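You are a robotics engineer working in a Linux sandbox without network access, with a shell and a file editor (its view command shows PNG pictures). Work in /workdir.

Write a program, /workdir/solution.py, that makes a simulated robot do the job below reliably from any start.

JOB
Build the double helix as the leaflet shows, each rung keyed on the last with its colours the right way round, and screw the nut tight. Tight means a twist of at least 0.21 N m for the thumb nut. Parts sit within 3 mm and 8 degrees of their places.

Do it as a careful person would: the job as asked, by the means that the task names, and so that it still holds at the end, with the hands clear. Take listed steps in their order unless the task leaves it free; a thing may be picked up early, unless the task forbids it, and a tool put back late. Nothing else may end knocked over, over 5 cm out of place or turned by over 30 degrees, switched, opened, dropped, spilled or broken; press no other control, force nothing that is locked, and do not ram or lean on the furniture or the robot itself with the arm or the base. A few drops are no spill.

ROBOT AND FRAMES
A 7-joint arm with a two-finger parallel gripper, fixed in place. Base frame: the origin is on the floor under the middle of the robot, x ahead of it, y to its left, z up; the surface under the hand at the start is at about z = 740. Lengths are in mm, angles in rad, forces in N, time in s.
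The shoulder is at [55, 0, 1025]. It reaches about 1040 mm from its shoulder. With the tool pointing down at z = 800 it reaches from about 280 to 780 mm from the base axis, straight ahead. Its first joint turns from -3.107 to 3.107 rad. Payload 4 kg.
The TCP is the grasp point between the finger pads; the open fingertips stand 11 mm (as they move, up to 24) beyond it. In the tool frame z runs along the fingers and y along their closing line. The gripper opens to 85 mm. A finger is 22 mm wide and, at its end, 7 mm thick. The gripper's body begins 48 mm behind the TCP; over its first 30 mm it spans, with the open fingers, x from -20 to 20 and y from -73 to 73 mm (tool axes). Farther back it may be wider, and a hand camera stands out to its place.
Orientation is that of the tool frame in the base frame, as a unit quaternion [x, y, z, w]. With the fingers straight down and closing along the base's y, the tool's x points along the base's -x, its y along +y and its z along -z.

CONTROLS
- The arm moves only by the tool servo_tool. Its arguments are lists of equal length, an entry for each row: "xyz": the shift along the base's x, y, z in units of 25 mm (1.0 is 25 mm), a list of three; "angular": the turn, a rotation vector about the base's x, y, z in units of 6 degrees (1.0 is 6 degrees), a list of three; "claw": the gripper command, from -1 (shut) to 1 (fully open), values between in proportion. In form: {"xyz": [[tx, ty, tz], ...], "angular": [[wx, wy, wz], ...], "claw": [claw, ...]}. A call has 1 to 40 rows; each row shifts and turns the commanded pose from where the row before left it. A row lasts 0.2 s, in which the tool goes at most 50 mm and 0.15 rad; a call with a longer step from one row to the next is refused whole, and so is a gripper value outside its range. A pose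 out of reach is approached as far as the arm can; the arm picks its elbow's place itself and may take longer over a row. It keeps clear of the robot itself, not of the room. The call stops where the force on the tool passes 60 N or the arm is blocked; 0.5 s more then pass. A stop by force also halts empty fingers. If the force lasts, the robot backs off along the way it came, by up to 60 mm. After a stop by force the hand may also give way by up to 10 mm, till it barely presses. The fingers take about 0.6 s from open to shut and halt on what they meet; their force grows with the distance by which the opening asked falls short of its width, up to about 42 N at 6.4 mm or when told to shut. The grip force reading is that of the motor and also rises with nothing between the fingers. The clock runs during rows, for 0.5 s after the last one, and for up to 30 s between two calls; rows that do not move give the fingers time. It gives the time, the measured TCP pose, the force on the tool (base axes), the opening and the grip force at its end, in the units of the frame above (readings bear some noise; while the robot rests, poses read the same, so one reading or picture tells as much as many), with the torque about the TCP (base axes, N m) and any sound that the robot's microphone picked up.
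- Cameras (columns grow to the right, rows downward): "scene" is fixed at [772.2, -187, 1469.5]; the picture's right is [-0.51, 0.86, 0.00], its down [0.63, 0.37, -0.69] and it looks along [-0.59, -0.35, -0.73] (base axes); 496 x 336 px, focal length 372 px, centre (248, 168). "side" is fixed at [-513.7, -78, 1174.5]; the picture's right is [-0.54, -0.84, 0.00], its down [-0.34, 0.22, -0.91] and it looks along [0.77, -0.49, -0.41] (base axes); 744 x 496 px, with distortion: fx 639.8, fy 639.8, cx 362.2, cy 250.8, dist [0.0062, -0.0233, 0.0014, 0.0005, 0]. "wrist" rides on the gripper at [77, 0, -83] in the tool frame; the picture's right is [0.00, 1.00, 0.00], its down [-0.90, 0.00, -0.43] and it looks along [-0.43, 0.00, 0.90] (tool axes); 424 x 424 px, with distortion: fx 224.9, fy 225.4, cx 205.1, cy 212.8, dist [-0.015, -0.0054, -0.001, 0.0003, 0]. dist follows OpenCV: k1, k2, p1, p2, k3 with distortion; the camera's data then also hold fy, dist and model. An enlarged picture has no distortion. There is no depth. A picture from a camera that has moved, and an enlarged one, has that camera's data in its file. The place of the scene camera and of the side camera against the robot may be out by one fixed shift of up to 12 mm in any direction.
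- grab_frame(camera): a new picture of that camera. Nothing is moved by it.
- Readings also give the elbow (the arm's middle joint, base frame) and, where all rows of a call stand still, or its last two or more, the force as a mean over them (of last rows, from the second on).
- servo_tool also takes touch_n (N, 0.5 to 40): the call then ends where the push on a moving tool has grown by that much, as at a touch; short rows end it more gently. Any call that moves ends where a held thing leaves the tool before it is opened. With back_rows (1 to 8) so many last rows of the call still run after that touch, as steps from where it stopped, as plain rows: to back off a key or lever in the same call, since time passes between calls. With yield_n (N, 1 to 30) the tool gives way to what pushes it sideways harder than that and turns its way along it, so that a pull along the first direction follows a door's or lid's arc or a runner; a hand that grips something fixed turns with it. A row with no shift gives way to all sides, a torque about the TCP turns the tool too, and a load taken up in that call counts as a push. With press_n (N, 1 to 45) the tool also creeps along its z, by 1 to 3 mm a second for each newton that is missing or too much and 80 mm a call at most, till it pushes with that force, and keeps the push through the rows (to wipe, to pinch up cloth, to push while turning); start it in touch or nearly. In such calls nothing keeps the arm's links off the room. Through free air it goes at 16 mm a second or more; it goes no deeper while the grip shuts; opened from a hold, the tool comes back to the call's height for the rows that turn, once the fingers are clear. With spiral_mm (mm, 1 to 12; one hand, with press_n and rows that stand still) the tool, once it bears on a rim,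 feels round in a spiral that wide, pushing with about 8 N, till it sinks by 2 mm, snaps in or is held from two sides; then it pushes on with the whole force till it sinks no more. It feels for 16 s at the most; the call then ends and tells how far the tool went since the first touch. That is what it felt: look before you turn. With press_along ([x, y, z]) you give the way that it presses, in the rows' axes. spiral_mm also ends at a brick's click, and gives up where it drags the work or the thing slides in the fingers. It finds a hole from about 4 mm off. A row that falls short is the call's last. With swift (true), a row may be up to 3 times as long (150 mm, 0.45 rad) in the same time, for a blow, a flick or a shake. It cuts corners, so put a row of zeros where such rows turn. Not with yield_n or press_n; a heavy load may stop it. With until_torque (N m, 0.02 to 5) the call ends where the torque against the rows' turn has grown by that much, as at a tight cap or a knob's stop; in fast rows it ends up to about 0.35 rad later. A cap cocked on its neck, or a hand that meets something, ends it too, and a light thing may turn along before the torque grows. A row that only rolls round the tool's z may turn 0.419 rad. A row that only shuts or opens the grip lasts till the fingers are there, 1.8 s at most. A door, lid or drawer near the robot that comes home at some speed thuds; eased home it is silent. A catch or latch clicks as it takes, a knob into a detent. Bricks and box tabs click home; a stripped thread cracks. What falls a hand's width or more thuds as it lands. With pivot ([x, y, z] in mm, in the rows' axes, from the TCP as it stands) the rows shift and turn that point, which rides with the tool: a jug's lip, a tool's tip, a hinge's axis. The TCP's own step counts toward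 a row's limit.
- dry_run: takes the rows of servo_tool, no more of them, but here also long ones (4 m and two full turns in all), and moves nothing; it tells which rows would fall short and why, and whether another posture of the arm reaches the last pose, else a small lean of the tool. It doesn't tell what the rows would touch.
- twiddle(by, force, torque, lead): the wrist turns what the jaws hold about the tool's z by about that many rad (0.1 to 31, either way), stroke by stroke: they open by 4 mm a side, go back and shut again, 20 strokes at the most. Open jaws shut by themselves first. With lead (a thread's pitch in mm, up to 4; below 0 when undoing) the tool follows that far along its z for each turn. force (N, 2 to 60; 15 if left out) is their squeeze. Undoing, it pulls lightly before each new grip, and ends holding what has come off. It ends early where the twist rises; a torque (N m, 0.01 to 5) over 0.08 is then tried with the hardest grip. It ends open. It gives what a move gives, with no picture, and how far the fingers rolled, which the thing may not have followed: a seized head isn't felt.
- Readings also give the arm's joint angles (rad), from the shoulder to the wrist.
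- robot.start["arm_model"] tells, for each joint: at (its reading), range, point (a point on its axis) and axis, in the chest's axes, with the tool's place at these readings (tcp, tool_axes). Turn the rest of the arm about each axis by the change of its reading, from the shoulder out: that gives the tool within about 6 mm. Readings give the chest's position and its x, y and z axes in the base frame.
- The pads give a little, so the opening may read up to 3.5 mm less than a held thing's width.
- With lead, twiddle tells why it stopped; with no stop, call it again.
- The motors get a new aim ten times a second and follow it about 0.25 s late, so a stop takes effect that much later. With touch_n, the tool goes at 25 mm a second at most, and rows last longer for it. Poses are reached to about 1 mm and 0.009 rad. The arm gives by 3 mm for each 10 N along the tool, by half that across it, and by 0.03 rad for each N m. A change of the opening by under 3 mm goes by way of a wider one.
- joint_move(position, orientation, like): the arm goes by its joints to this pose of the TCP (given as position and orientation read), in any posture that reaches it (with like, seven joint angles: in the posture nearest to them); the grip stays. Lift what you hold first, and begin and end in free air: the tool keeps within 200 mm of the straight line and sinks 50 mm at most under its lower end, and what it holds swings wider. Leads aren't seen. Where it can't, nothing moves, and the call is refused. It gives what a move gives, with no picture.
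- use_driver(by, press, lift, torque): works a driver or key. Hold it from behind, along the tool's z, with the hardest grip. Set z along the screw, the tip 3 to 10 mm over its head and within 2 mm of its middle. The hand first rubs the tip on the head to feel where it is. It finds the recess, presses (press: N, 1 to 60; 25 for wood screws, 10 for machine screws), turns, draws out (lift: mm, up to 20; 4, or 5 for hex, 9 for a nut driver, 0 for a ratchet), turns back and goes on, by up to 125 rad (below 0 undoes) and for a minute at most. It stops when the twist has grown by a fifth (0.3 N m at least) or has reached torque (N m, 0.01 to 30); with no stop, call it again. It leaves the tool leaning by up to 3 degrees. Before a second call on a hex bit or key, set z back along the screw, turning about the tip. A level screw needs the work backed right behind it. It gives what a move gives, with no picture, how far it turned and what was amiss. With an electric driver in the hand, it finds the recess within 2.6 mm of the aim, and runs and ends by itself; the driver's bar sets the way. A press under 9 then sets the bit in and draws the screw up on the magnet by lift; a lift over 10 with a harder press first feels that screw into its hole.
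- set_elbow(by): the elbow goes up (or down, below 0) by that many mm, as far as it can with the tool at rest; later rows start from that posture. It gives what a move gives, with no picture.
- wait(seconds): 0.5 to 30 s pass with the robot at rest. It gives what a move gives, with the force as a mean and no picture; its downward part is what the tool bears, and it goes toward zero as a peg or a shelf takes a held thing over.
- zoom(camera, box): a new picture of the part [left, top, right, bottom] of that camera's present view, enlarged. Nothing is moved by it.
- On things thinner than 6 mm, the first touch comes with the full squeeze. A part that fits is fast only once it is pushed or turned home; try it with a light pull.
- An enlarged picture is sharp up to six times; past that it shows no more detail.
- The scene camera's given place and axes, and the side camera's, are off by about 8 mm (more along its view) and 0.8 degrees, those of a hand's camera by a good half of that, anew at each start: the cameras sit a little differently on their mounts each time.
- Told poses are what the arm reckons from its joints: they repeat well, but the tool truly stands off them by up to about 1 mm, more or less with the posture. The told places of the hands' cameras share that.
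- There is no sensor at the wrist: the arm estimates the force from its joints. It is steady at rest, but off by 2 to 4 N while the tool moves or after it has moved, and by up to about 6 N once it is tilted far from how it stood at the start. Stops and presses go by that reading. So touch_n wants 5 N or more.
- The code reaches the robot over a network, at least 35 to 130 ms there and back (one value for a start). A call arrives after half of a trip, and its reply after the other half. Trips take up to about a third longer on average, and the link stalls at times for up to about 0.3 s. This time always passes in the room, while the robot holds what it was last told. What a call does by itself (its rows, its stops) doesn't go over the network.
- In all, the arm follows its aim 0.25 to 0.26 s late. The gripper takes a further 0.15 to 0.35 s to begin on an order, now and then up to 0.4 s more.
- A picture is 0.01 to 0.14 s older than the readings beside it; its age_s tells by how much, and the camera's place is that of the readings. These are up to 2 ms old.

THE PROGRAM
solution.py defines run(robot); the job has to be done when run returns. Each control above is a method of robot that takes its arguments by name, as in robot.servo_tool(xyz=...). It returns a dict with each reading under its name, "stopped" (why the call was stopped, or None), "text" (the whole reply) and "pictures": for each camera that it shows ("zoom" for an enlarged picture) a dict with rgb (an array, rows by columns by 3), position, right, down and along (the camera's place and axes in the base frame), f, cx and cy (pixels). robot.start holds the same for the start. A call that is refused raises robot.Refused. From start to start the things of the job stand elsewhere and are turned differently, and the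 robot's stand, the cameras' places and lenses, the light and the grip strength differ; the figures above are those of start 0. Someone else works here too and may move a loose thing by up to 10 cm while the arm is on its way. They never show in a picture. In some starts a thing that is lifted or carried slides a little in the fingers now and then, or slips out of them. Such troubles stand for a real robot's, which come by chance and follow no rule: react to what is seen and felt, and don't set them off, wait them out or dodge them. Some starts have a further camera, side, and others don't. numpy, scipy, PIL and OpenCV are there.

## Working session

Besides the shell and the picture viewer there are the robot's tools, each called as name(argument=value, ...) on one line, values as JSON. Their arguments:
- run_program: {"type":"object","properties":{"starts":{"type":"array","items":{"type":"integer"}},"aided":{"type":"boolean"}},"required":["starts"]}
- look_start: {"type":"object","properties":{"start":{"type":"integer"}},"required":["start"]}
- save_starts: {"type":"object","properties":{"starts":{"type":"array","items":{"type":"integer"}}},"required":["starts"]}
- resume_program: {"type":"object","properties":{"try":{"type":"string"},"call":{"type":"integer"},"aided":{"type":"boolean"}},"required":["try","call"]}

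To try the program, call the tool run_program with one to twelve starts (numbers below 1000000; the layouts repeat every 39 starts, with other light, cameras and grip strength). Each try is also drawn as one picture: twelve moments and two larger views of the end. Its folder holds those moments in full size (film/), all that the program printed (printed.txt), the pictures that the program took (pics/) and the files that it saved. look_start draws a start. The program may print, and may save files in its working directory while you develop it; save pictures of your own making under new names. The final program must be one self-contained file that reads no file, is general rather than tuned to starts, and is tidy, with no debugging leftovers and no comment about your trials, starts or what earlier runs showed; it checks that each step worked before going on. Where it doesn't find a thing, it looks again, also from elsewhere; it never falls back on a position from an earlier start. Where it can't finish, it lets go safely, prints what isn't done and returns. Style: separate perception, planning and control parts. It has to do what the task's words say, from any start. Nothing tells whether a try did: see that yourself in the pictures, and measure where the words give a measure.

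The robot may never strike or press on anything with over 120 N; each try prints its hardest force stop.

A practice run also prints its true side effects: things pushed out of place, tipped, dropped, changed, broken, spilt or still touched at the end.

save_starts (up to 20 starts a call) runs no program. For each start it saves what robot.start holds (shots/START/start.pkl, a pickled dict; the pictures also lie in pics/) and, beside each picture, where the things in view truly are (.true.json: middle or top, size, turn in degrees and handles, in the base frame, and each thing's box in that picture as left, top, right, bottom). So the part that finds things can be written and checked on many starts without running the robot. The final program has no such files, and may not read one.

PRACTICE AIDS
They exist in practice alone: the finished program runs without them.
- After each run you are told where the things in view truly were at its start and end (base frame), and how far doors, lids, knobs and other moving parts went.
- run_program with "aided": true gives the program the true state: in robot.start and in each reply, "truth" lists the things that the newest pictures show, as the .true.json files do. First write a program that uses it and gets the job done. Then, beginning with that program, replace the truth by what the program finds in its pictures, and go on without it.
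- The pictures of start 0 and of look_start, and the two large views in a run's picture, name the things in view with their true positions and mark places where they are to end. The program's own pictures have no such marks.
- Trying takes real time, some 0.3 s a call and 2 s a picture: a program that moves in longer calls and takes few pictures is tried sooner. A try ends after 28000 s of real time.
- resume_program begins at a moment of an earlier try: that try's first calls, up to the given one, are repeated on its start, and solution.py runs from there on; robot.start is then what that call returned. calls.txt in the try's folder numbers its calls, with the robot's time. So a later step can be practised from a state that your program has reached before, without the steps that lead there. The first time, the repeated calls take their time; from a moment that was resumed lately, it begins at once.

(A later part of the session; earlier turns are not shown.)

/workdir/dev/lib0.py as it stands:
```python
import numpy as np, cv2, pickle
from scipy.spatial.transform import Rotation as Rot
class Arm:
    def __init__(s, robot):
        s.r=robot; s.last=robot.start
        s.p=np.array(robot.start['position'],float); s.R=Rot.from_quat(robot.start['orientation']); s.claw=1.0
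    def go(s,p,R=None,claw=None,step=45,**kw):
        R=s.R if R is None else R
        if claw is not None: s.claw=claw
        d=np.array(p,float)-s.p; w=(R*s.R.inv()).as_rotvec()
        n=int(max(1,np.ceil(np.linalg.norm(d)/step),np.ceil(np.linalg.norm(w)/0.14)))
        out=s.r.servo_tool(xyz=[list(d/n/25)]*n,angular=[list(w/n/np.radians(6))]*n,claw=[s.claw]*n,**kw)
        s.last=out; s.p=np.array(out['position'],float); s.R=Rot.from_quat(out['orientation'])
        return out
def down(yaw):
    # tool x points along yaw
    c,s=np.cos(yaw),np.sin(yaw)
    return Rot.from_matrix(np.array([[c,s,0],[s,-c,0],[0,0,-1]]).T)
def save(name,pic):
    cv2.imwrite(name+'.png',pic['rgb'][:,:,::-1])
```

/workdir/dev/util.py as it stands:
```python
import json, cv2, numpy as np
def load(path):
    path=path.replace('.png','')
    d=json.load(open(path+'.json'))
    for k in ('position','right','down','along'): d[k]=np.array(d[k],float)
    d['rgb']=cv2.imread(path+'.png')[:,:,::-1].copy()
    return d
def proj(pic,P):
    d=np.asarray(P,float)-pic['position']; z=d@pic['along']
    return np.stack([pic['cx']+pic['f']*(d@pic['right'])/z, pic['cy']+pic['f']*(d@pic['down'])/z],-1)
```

View /workdir/dev/a.png

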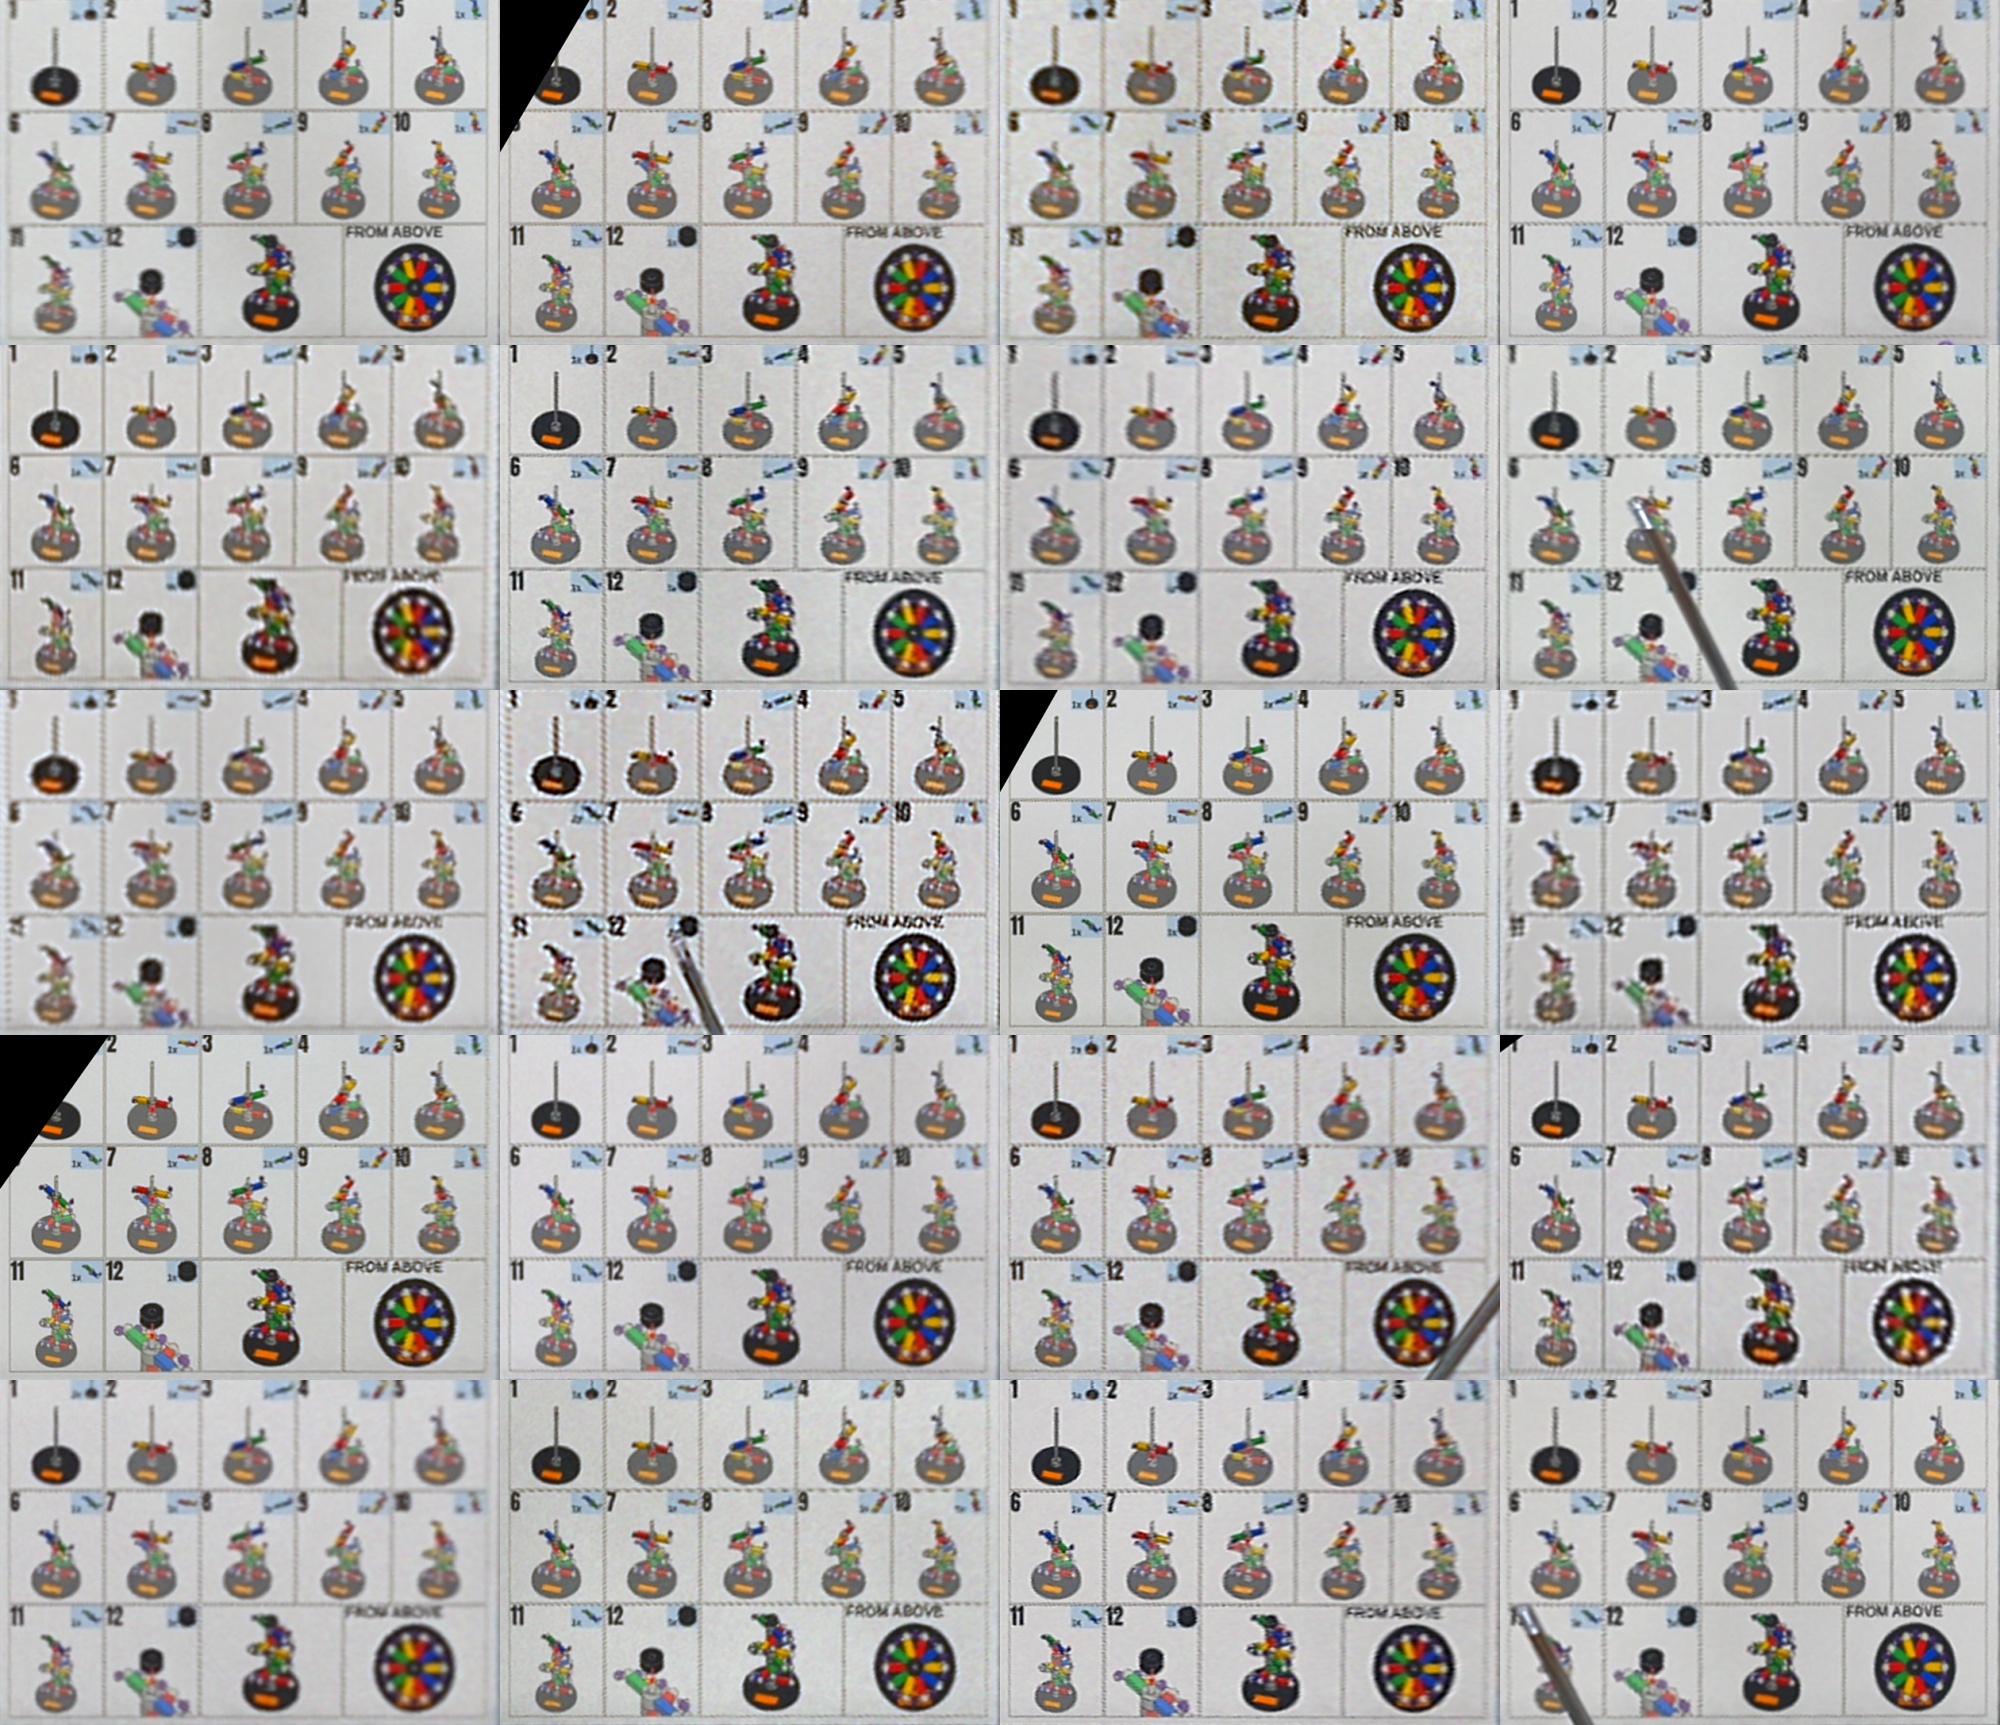

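```bash
cd /workdir; mkdir -p src; cat > src/a_geometry.py <<'EOF'
# --------------------------------------------------------------------------
# Geometry
# --------------------------------------------------------------------------

UP = np.array([0.0, 0.0, 1.0])


def unit(v):
    v = np.asarray(v, float)
    return v / np.maximum(np.linalg.norm(v, axis=-1, keepdims=True), 1e-12)


def wrap(angle):
    return (angle + np.pi) % (2 * np.pi) - np.pi


def heading(angle):
    return np.array([np.cos(angle), np.sin(angle), 0.0])


def bearing(v):
    return float(np.arctan2(v[1], v[0]))


def turn(rotvec):
    return cv2.Rodrigues(np.asarray(rotvec, float).reshape(3, 1))[0]


def rotvec(matrix):
    return Rotation.from_matrix(matrix).as_rotvec()


class Pose:
    """A rigid placement: p is the origin, the columns of R are the axes."""

    def __init__(self, p=(0, 0, 0), R=None):
        self.p = np.array(p, float)
        self.R = np.eye(3) if R is None else np.array(R, float)

    @staticmethod
    def flat(p, yaw):
        return Pose(p, turn(UP * yaw))

    @staticmethod
    def step(x):
        return Pose(x[:3], turn(x[3:6]))

    def __matmul__(self, other):
        return Pose(self.p + self.R @ other.p, self.R @ other.R)

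    def __call__(self, points):
        return np.asarray(points, float) @ self.R.T + self.p

    def inv(self):
        return Pose(-self.R.T @ self.p, self.R.T)

    def shifted(self, v):
        return Pose(self.p + v, self.R)

    def raised(self, dz):
        return self.shifted(UP * dz)

    def gap(self, other):
        """Distance and angle to another pose."""
        return (float(np.linalg.norm(self.p - other.p)),
                float(np.linalg.norm(rotvec(self.R.T @ other.R))))

    @property
    def yaw(self):
        return bearing(self.R[:, 0])

    @property
    def tilt(self):
        return float(np.arccos(np.clip(abs(self.R[2, 2]), 0, 1)))
EOF
cat > src/b_shapes.py <<'EOF'
# --------------------------------------------------------------------------
# Perception: shapes and their outlines
# --------------------------------------------------------------------------

def circle(centre, radius, count, u=(1, 0, 0), v=(0, 1, 0)):
    """Points and tangents of a circle."""
    a = (np.arange(count) + 0.5)[:, None] * 2 * np.pi / count
    u, v = np.asarray(u, float), np.asarray(v, float)
    return centre + radius * (np.cos(a) * u + np.sin(a) * v), np.cos(a) * v - np.sin(a) * u


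def segment(a, b, count):
    """Points and tangents of a straight edge, short of its ends."""
    a, b = np.asarray(a, float), np.asarray(b, float)
    s = (np.arange(count) + 1)[:, None] / (count + 1)
    return a + s * (b - a), np.tile(unit(b - a), (count, 1))


class Ball:
    def __init__(self, centre, radius, count=40):
        self.centre, self.radius, self.count = np.array(centre, float), radius, count

    def outline(self, eye):
        if not self.count:
            return []
        d = eye - self.centre
        k = self.radius / np.linalg.norm(d)
        u = unit(np.cross(d, [0.31, 0.95, 0.02]))
        return [circle(self.centre + d * k * k, self.radius * np.sqrt(1 - k * k), self.count,
                       u, np.cross(unit(d), u))]

    def hides(self, points, rays, margin):
        t = np.maximum(((self.centre - points) * rays).sum(1), 0)
        return np.linalg.norm(points + t[:, None] * rays - self.centre, axis=1) < self.radius + margin


class Drum:
    """An upright cylinder on the z axis; `rims` names the heights at which it shows an edge."""

    def __init__(self, radius, low, high, rims=(), count=48, sides=0):
        self.radius, self.low, self.high = radius, low, high
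        self.rims, self.count, self.sides = rims, count, sides

    def outline(self, eye):
        out = [circle(UP * z, self.radius, self.count) for z in self.rims]
        if self.sides:
            half = np.arccos(min(self.radius / max(np.hypot(eye[0], eye[1]), 1e-6), 1))
            for sign in (-1, 1):
                foot = self.radius * heading(bearing(eye) + sign * half)
                out.append(segment(foot + UP * self.low, foot + UP * self.high, self.sides))
        return out

    def hides(self, points, rays, margin):
        dz = np.where(np.abs(rays[:, 2]) < 1e-9, 1e-9, rays[:, 2])
        ends = np.sort((np.array([self.low - margin, self.high + margin]) - points[:, 2:]) / dz[:, None], 1)
        first = np.maximum(ends[:, 0], 0)
        t = -(points[:, :2] * rays[:, :2]).sum(1) / np.maximum((rays[:, :2] ** 2).sum(1), 1e-12)
        t = np.clip(t, first, np.maximum(ends[:, 1], first))
        near = np.linalg.norm(points[:, :2] + t[:, None] * rays[:, :2], axis=1)
        return (ends[:, 1] > first) & (near < self.radius + margin)


class Block:
    """A convex solid between two polygons (counter-clockwise from above)."""

    def __init__(self, bottom, top, counts=None, creases=False):
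        self.bottom, self.top = np.array(bottom, float), np.array(top, float)
        self.counts, self.creases = counts, creases
        side = np.cross(np.roll(self.bottom, -1, 0) - self.bottom, self.top - self.bottom)
        lid = np.cross(self.top[1] - self.top[0], self.top[2] - self.top[1])
        self.normals = unit(np.vstack([side, lid, -lid]))
        self.offsets = (self.normals * np.vstack([self.bottom, self.top[0], self.bottom[0]])).sum(1)

    @staticmethod
    def box(low, high, pose=None, taper=0.0, **kw):
        (x0, y0, z0), (x1, y1, z1) = low, high
        pose = pose or Pose()

        def ring(z, inset):
            return pose([[x0, y0 + inset, z], [x1, y0 + inset, z], [x1, y1 - inset, z], [x0, y1 - inset, z]])

        return Block(ring(z0, 0), ring(z1, taper), **kw)

    def outline(self, eye):
        out, n = [], len(self.top)
        facing = self.normals @ eye > self.offsets
        for i, count in enumerate(self.counts or ()):
            for loop, face in ((self.top, facing[n]), (self.bottom, facing[n + 1])):
                crease = self.creases and loop is self.top and face
                if count and (facing[i] != face or crease):
                    out.append(segment(loop[i], loop[(i + 1) % n], count))
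        return out

    def hides(self, points, rays, margin):
        rate = rays @ self.normals.T
        rate = np.where(np.abs(rate) < 1e-9, 1e-9, rate)
        t = (self.offsets + margin - points @ self.normals.T) / rate
        enter = np.maximum(np.where(rate < 0, t, -np.inf).max(1), 0)
        return enter < np.where(rate > 0, t, np.inf).min(1)


class Marks:
    """Edges without a body of their own: a bore, a label."""

    def __init__(self, *edges):
        self.edges = list(edges)

    def outline(self, eye):
        return self.edges

    def hides(self, points, rays, margin):
        return np.zeros(len(points), bool)


def hidden_by(shapes, points, eye, margin):
    rays = unit(eye - points)
    mask = np.zeros(len(points), bool)
    for shape in shapes:
        mask |= shape.hides(points, rays, margin)
    return mask


def visible_outline(shapes, eye):
    """Points and tangents of the edges of a model that can be seen from `eye`."""
    edges = [e for shape in shapes for e in shape.outline(eye)]
    points, tangents = (np.vstack(column) for column in zip(*edges))
    seen = ~hidden_by(shapes, points, eye, -0.04)
    return points[seen], tangents[seen]
EOF
cat > src/d_view.py <<'EOF'
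# --------------------------------------------------------------------------
# Perception: pictures and edge fitting
# --------------------------------------------------------------------------

class View:
    """A picture without distortion and the pose of its camera (x right, y down, z along)."""

    def __init__(self, picture, mount=None, screens=()):
        rgb, self.f = np.asarray(picture["rgb"]), float(picture["f"])
        self.centre = np.array([picture["cx"], picture["cy"]], float) - 0.5
        if picture.get("dist") is not None:
            lens = np.array([[self.f, 0, self.centre[0]], [0, picture.get("fy", self.f), self.centre[1]], [0, 0, 1]])
            plain = lens.copy()
            plain[1, 1] = self.f
            rgb = cv2.undistort(rgb, lens, np.array(picture["dist"], float), None, plain)
        self.rgb = rgb.astype(np.float32)
        axes = np.array([picture["right"], picture["down"], picture["along"]], float).T
        self.told = Pose(picture["position"], Rotation.from_matrix(axes).as_matrix())
        self.mount = mount or Pose()
        self.screens = list(screens)

    @property
    def pose(self):
        return self.told @ self.mount

    def pixels(self, local):
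        return self.centre + self.f * local[..., :2] / np.maximum(local[..., 2:], 1e-3)

    def project(self, points):
        return self.pixels(self.pose.inv()(points))

    def rays(self, uv):
        uv = (np.asarray(uv, float) - self.centre) / self.f
        return unit(np.concatenate([uv, np.ones_like(uv[..., :1])], -1) @ self.pose.R.T)

    def on_plane(self, uv, z):
        rays, eye = self.rays(uv), self.pose.p
        return eye + rays * ((z - eye[2]) / np.minimum(rays[..., 2:], -1e-3))

    def shows(self, points, border=2.0):
        """Which points lie in the picture and are not behind something known."""
        points = np.atleast_2d(points)
        local = self.pose.inv()(points)
        uv = self.pixels(local)
        size = np.array(self.rgb.shape[1::-1]) - 1
        ok = (local[:, 2] > 1) & (uv > border).all(1) & (uv < size - border).all(1)
        for shapes, pose in self.screens:
            back = pose.inv()
            ok &= ~hidden_by(shapes, back(points), back(self.pose.p), 0.0)
        return ok

    def sample(self, uv, image=None):
        uv = np.asarray(uv, np.float32)
        return cv2.remap(self.rgb if image is None else image, uv[..., 0], uv[..., 1], cv2.INTER_LINEAR,
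                         borderMode=cv2.BORDER_REPLICATE)


class Match:
    """The edges of a placed model, each paired with the edge found near it in one view."""

    def __init__(self, view, shapes, pose, reach_mm):
        self.view = view
        points, tangents = visible_outline(shapes, pose.inv()(view.pose.p))
        depth = np.linalg.norm(pose(points) - view.pose.p, axis=1)
        self.scale = view.f / max(np.median(depth), 1.0)
        reach = int(np.clip(reach_mm * self.scale, 2.5, 70) + 0.5)
        keep = view.shows(pose(points), border=4)
        points, tangents = points[keep], tangents[keep]
        self.expected = len(points)
        uv = view.project(pose(points))
        along = unit(view.project(pose(points + 0.1 * tangents)) - uv)
        normal = along[:, ::-1] * [1, -1]
        offset, strength = self.search(uv, along, normal, reach) if len(points) else (np.zeros(0),) * 2
        found = strength > EDGE_CONTRAST
        self.points, self.normal = points[found], normal[found]
        self.target = (uv + offset[:, None] * normal)[found]
        self.weight = np.sqrt(np.minimum(strength[found] / (4 * EDGE_CONTRAST), 1))

    def search(self, uv, along, normal, reach):
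        """Offset and contrast of the best edge on each normal."""
        s = np.arange(-reach - 4, reach + 4.1, 0.5)
        line = uv[:, None] + s[None, :, None] * normal[:, None]
        colour = np.mean([self.view.sample(line + k * along[:, None]) for k in (-2, -1, 0, 1, 2)], 0)
        slope = np.linalg.norm(ndimage.gaussian_filter1d(colour, 2.0, axis=1, order=1), axis=2) * 2
        slope /= ndimage.uniform_filter1d(colour.mean(2), 13, axis=1) + 25
        peak = (slope >= np.roll(slope, 1, 1)) & (slope > np.roll(slope, -1, 1)) & (np.abs(s) <= reach)
        score = np.where(peak, np.minimum(slope, 6 * EDGE_CONTRAST + 0.1 * slope), 0)
        best = np.clip((score * np.exp(-0.8 * (s / reach) ** 2)).argmax(1), 1, len(s) - 2)
        rows = np.arange(len(uv))
        a, b, c = (slope[rows, best + k] for k in (-1, 0, 1))
        offset = s[best] + 0.25 * np.clip((a - c) / np.minimum(a - 2 * b + c, -1e-9), -2, 2)
        return offset, np.where(peak[rows, best], b, 0)

    def errors(self, pose, camera=None):
        """Pixels between each model edge and its partner."""
        local = ((camera or self.view.pose).inv() @ pose)(self.points)
        return ((self.view.pixels(local) - self.target) * self.normal).sum(1)


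def robust_solve(residuals, steps, spread, prior=None, rounds=5):
    """Least squares that ignores stray edges. `residuals(x)` gives errors and their weights."""
    x = np.zeros(len(steps))
    e, w = residuals(x)
    J = np.stack([(residuals(d)[0] - e) / h for d, h in zip(np.diag(steps), steps)], 1)
    for k in range(rounds):
        c = w * w / (1 + (e / spread) ** 2) ** (1 if k < 2 else 2)
        H, g = (J.T * c) @ J + 1e-9 * np.eye(len(x)), (J.T * c) @ e
        if prior is not None:
            stiffness, offset = prior
            H, g = H + np.diag(stiffness), g + stiffness * (x + offset)
        x = x - np.linalg.solve(H, g)
        e = residuals(x)[0]
    return x
EOF
cat > dev/head.py <<'EOF'
import cv2
import numpy as np
from scipy import ndimage
from scipy.spatial.transform import Rotation
EDGE_CONTRAST=0.012
EOF
cat > dev/fitrung.py <<'EOF'
import sys,glob; sys.path.insert(0,'dev')
from util import load
exec(open('dev/head.py').read()+open('src/a_geometry.py').read()+open('src/b_shapes.py').read()+open('src/d_view.py').read())
from scipy.optimize import least_squares
np.set_printoptions(suppress=True,precision=3,linewidth=200)
D=dict(R=14,H=17,bore=4.5,wx=50,wz=11,wr=7,px=47.5,py=15.5,pz=19.5,pr=6,aw=7,a0=6,a1=16,ae=45,k0=5.3,k1=12.5,kw=6,kt=1,kh=4,ka=36)
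def model(D):
    S=[Drum(D['R'],0,D['H'],rims=(D['H'],),sides=6),Marks(circle(UP*D['H'],D['bore'],24))]
    for y in (0,np.pi):
        P=Pose.flat([0,0,0],y); K=Pose.flat([0,0,0],y+np.radians(D['ka']))
        w=P([D['wx'],0,D['wz']]); p=P([D['px'],D['py'],D['pz']]); n=P([50*np.cos(.628),50*np.sin(.628),D['wz']+17])
        S+=[Ball(w,D['wr']),Ball(p,D['pr']),Block.box([12,-D['aw'],D['a0']],[D['ae'],D['aw'],D['a1']],P,counts=(12,0,12,0)),
            Block.box([D['k0'],-D['kw'],D['H']],[D['k1'],D['kw'],D['H']+D['kh']],K,taper=D['kt'],counts=(3,4,3,4),creases=True)]
        S+=[Ball(w+(p-w)*s,3.0,0) for s in (.4,.55,.7)]+[Ball(p+unit(n-p)*s,3.2,0) for s in (5.5,7.5)]
    return S
def draw(view,S,pose,M=None,k=2):
    im=cv2.resize(view.rgb[:,:,::-1].astype(np.uint8),None,fx=k,fy=k,interpolation=cv2.INTER_CUBIC)
    P,_=visible_outline(S,pose.inv()(view.pose.p))
    for u in view.project(pose(P)): cv2.circle(im,tuple(np.round((u+.5)*k*8-4).astype(int)),12,(0,0,255),-1,cv2.LINE_AA,3)
    return im
if __name__=='__main__':
    fs=sorted(glob.glob('runs/004_start0/pics/*zoom.png'))[:12]
    V=[View(load(f)) for f in fs]
    pose=Pose.flat([18,-367,740],np.radians(120))
    S=model(D)
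    # per-view free fit
    poses=[]
    for i in range(0,12,2):
        p=pose
        for reach,vs in ((8,[i]),(5,[i]),(3,[i]),(1.5,[i,i+1]),(1,[i,i+1]),(.6,[i,i+1])):
            Ms=[Match(V[j],S,p,reach) for j in vs]
            x=robust_solve(lambda x:(np.concatenate([m.errors(p@Pose.step(x)) for m in Ms]),np.concatenate([m.weight for m in Ms])),[.01]*3+[1e-4]*3,reach*Ms[0].scale*.5,(np.array([.01]*3+[3e4*reach**2/10]*3),np.zeros(6)))
            p=p@Pose.step(x)
        print(i,p.p,np.degrees(rotvec(p.R)))
        poses.append(p)
    cv2.imwrite('dev/a.png',np.vstack([np.hstack([draw(V[j],S,poses[j//2],k=1) for j in range(r*4,r*4+4)]) for r in range(3)]))
    import pickle; pickle.dump([(p.p,p.R) for p in poses],open('dev/p.pkl','wb'))
EOF
python3 dev/fitrung.py
```

```text
0 [  23.017 -364.171  742.83 ] [  0.147  -0.026 119.845]
2 [  21.609 -364.378  744.633] [ -0.941   0.19  119.474]
4 [  21.122 -365.034  742.206] [  0.813  -5.609 119.601]
6 [  24.082 -365.053  736.152] [  2.412   7.303 121.918]
8 [  26.832 -359.698  733.456] [ -1.387   5.386 114.466]
10 [  20.953 -367.558  738.594] [  4.591  -4.501 118.38 ]
```

View /workdir/dev/a.png

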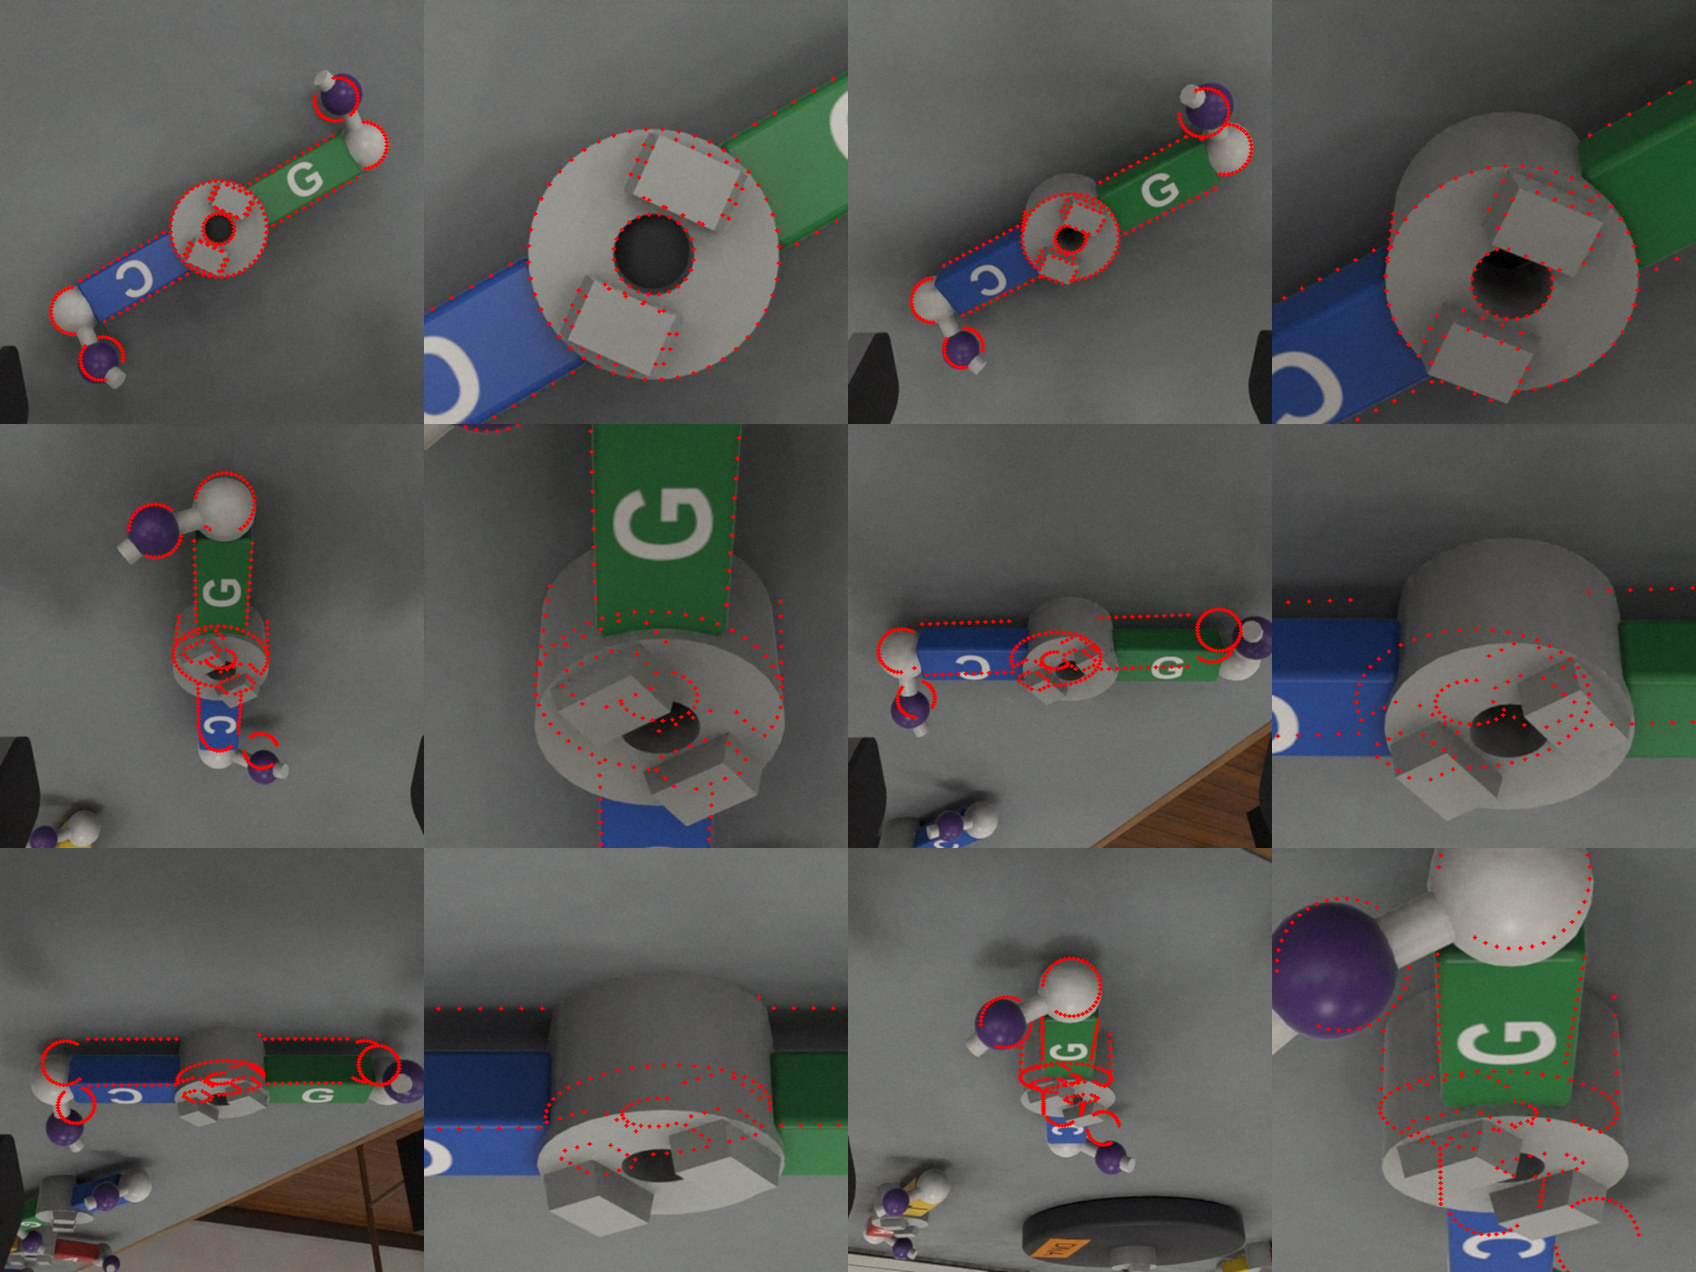

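```bash
cd /workdir; cat > dev/ba.py <<'EOF'
import sys; sys.path.insert(0,'dev')
from fitrung import *
def allout(S,eye):
    e=[x for s in S for x in s.outline(eye)]
    return [np.vstack(c) for c in zip(*e)]
def bundle(V,groups,model,D,keys,pose,mount,sched,loose=(0.3,0.001),flat=True,fixz=False):
    """V views; groups: group id per view (own small camera offset); returns D,pose,mount,offs"""
    ng=max(groups)+1; offs=[Pose() for _ in range(ng)]
    for reach in sched:
        S=model(D); Ms=[]
        for v,g in zip(V,groups):
            v.mount=mount@offs[g]; m=Match(v,S,pose,reach)
            eye=pose.inv()(v.pose.p); P,_=allout(S,eye)
            m.idx=np.array([np.argmin(np.linalg.norm(P-p,axis=1)) for p in m.points],int)
            m.dP=[]
            for k in keys:
                D2=dict(D); D2[k]+=1e-4
                P2,_=allout(model(D2),eye)
                m.dP.append((P2-P)[m.idx]/1e-4 if len(P2)==len(P) else 0*m.points)
            m.dP=np.array(m.dP); m.P0=m.points.copy(); Ms.append(m)
        nk=len(keys)
        def res(x):
            p=Pose.flat(pose.p+x[:3],pose.yaw+x[3]); mo=mount@Pose.step(x[4:10]); E=[]
            for m,g in zip(Ms,groups):
                m.points=m.P0+(np.tensordot(x[10:10+nk],m.dP,1) if nk else 0)
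                E.append(m.errors(p,m.view.told@mo@offs[g]@Pose.step(x[10+nk+6*g:16+nk+6*g])))
            return np.concatenate(E),np.concatenate([m.weight for m in Ms])
        steps=[.01]*3+[1e-4]+[.01]*3+[1e-4]*3+[.001]*nk+([.01]*3+[1e-4]*3)*ng
        st=np.array([1e-3,1e-3,1e6 if fixz else 1e-3,1]+[.05]*3+[1e4]*3+[.5]*nk+([4/loose[0]**2]*3+[4/loose[1]**2]*3)*ng)
        of=np.concatenate([np.zeros(10+nk)]+[np.r_[o.p,rotvec(o.R)] for o in offs])
        x=robust_solve(res,steps,max(reach*1.5,.7),(st,of))
        e=res(x)[0]
        pose=Pose.flat(pose.p+x[:3],pose.yaw+x[3]); mount=mount@Pose.step(x[4:10])
        D=dict(D)
        for k,d in zip(keys,x[10:]): D[k]+=d
        offs=[o@Pose.step(x[10+nk+6*g:16+nk+6*g]) for g,o in enumerate(offs)]
    for v,g in zip(V,groups): v.mount=mount@offs[g]
    print('med err',np.median(abs(e)),'pose',pose.p,np.degrees(pose.yaw),'mount',mount.p,np.degrees(rotvec(mount.R)))
    print({k:round(float(D[k]),2) for k in keys})
    return D,pose,mount,offs
if __name__=='__main__':
    fs=sorted(glob.glob('runs/004_start0/pics/*zoom.png'))[:12]
    V=[View(load(f)) for f in fs]; G=[i//2 for i in range(12)]
    pose=Pose.flat([18,-367,740],np.radians(120))
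    mount=Pose(-V[0].told.R.T@np.array([5,2.8,3]))
    D,pose,mount,offs=bundle(V[:4],G[:4],model,D,['px','py','pz','wx'],pose,mount,[3,2,1,1],fixz=True)
    D,pose,mount,offs=bundle(V,G,model,D,['px','py','pz','wx'],pose,mount,[4,3,3,2,2,1,1],fixz=True)
    D,pose,mount,offs=bundle(V,G,model,D,[k for k in D if k!='H'],pose,mount,[2,1.5,1,1,.6,.6,.4,.4])
    for o in offs: print(o.p,np.degrees(rotvec(o.R)))
    S=model(D)
    cv2.imwrite('dev/a.png',np.vstack([np.hstack([draw(V[j],S,pose,k=1) for j in range(r*4,r*4+4)]) for r in range(3)]))
EOF
time python3 dev/ba.py
```

```text
med err 0.5141229462177553 pose [  18.03  -368.064  740.   ] 118.68817464353789 mount [-2.866 -5.11   2.307] [ 0.002 -0.339  1.121]
{'px': 49.63, 'py': 16.2, 'pz': 18.64, 'wx': 50.56}
med err 0.5617443733875372 pose [  17.597 -367.065  740.   ] 119.52175131966503 mount [-2.946 -5.234  2.196] [0.14  0.025 0.296]
{'px': 49.67, 'py': 16.22, 'pz': 18.88, 'wx': 50.44}
med err 0.26195877238304655 pose [  17.712 -366.858  740.316] 119.5244906999475 mount [-3.096 -4.697  1.881] [0.251 0.145 0.331]
{'R': 14.07, 'bore': 4.47, 'wx': 50.11, 'wz': 10.47, 'wr': 7.53, 'px': 49.61, 'py': 16.16, 'pz': 18.95, 'pr': 5.78, 'aw': 6.91, 'a0': 5.97, 'a1': 14.97, 'ae': 45.0, 'k0': 5.14, 'k1': 12.3, 'kw': 6.06, 'kt': 1.17, 'kh': 4.02, 'ka': 36.02}
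[ 0.04   0.008 -0.019] [-0.007 -0.003  0.009]
[ 0.078  0.048 -0.029] [-0.013  0.006  0.006]
[-0.106 -0.025  0.078] [ 0.01  -0.009  0.001]
[-0.17  -0.06  -0.046] [-0.    -0.024 -0.001]
[ 0.112  0.164 -0.065] [-0.016  0.012 -0.005]
[ 0.045 -0.135  0.082] [ 0.026  0.018 -0.01 ]
real	0m4.405s
user	0m6.146s
sys	0m0.064s
```

View /workdir/dev/a.png

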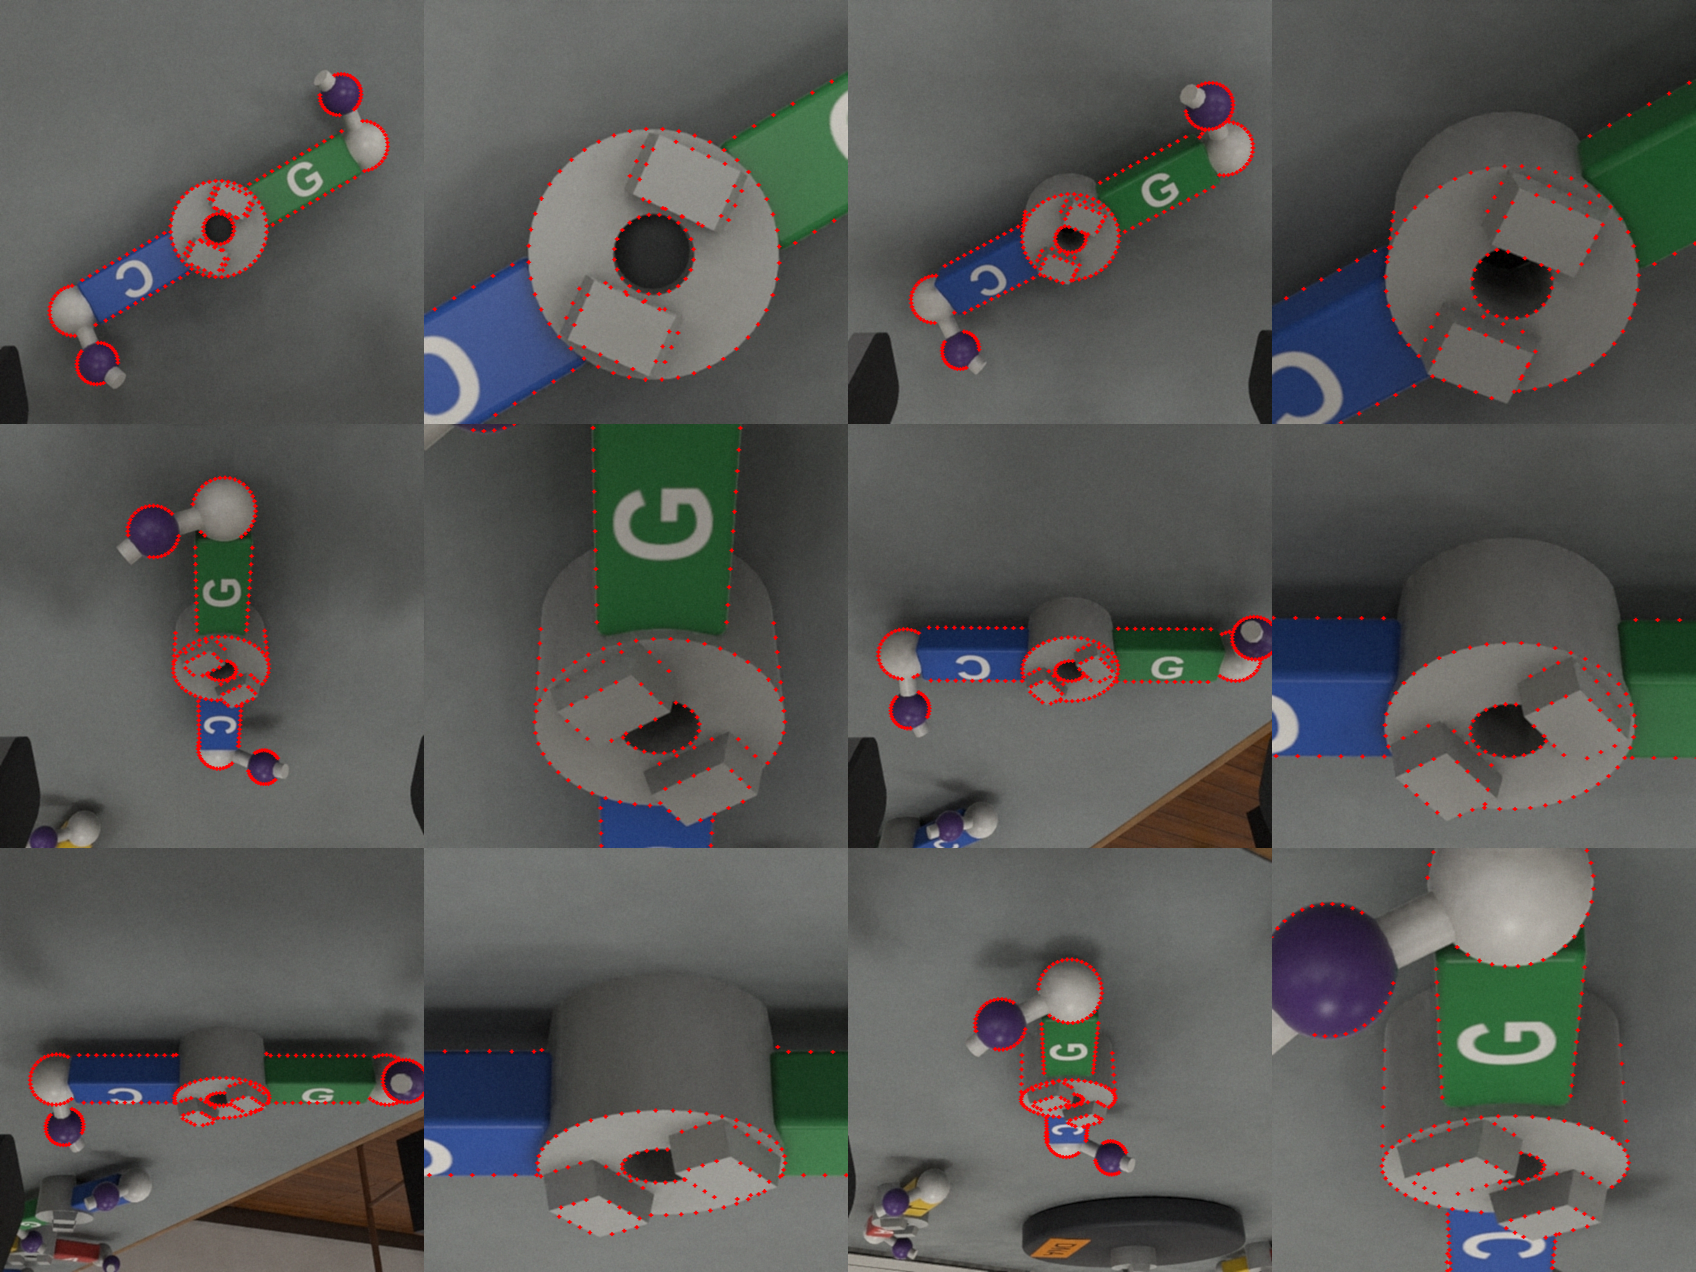

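```bash
cd /workdir; cat > dev/lib1.py <<'EOF'
def proj(pic,P):
    d=np.array(P)-pic['position']; z=d@pic['along']
    return np.array([pic['cx']+pic['f']*(d@pic['right'])/z, pic['cy']+pic['f']*(d@pic['down'])/z]),z
CAM=np.array([77,0,-83.]); ALONG=np.array([-0.4306,0,0.9026])
def lean(yaw,t):
    return down(np.radians(yaw))*Rot.from_rotvec([0,-np.radians(t),0])
def wristpic(a):
    R=a.R
    return dict(position=a.p+R.apply(CAM+[4,-3,0]),along=R.apply(ALONG),right=R.apply([0,1,0]),down=R.apply([-0.9026,0,-0.4306]),f=224.9,cx=205.1,cy=212.8)
def zoom_at(a,P,rad,cam='wrist'):
    pic=wristpic(a) if cam=='wrist' else a.r.start['pictures'][cam]
    uv,z=proj(pic,P); h=rad*pic['f']/z
    return a.r.zoom(camera=cam,box=[uv[0]-h,uv[1]-h,uv[0]+h,uv[1]+h])
def hd(y): return np.array([np.cos(np.radians(y)),np.sin(np.radians(y)),0])
def show(tag,o): print(tag,o['position'],o['orientation'],o['force'],o['ft_torque'],o['opening'],o['gripper_force'],o['stopped'],o['joint angles'],o['time'])
EOF
cat dev/lib0.py dev/lib1.py > solution.py; cat >> solution.py <<'EOF'
def run(robot):
    a=Arm(robot)
    S=np.array([178,-559,740.])
    T=S+hd(120)*50+[0,0,300]
    o=a.go(T,lean(120,20)); print(T); show('move',o)
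    Z=[[0,0,0]]
    show('wait',robot.wait(seconds=1))
    show('zero',robot.servo_tool(xyz=Z,angular=Z,claw=[1]))
    show('zero',robot.servo_tool(xyz=Z,angular=Z,claw=[1]))
    for d in ([.3,0,0],[.3,0,0],[-.3,0,0],[0,.2,0],[0,-.5,0],[0,0,-.3],[0,0,-10],[0,0,10]):
        show(str(d),robot.servo_tool(xyz=[list(np.array(d)/25)],angular=Z,claw=[1]))
    for yaw,t,r,z in ((120,20,40,300),(120,20,20,250),(60,10,20,260),(190,20,40,280),(190,-10,0,280)):
        o=a.go(S+hd(yaw)*r+[0,0,z],lean(yaw,t)); show('v',o)
        zoom_at(a,S+[0,0,10],85); zoom_at(a,S+[0,0,205],22)
    o=a.go(S+hd(190)*80+[0,0,260],lean(190,20))
    for z in (160,70):
        o=a.go(S+hd(190)*80+[0,0,z],lean(190,20)); show('v',o)
        zoom_at(a,S+[0,0,10],85); zoom_at(a,S+[0,0,20],30)
    o=a.go(S+hd(190)*80+[0,0,280],lean(190,20))
    N=np.array([375,-681,740.])
    o=a.go(N+hd(120)*120+[0,0,280],lean(120,20))
    for yaw,t,r,z in ((120,20,40,180),(120,20,20,60),(100,25,40,40),(140,20,-30,90)):
        o=a.go(N+hd(yaw)*r+[0,0,z],lean(yaw,t)); show('n',o)
        zoom_at(a,N+[0,0,10],30)
    for c in (1,-0.2,-0.65,-1):
        o=robot.servo_tool(xyz=Z*4,angular=Z*4,claw=[c]*4); show('claw',o)
        robot.zoom(camera='wrist',box=[100,180,310,390])
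EOF
```

```text
(no output)
```

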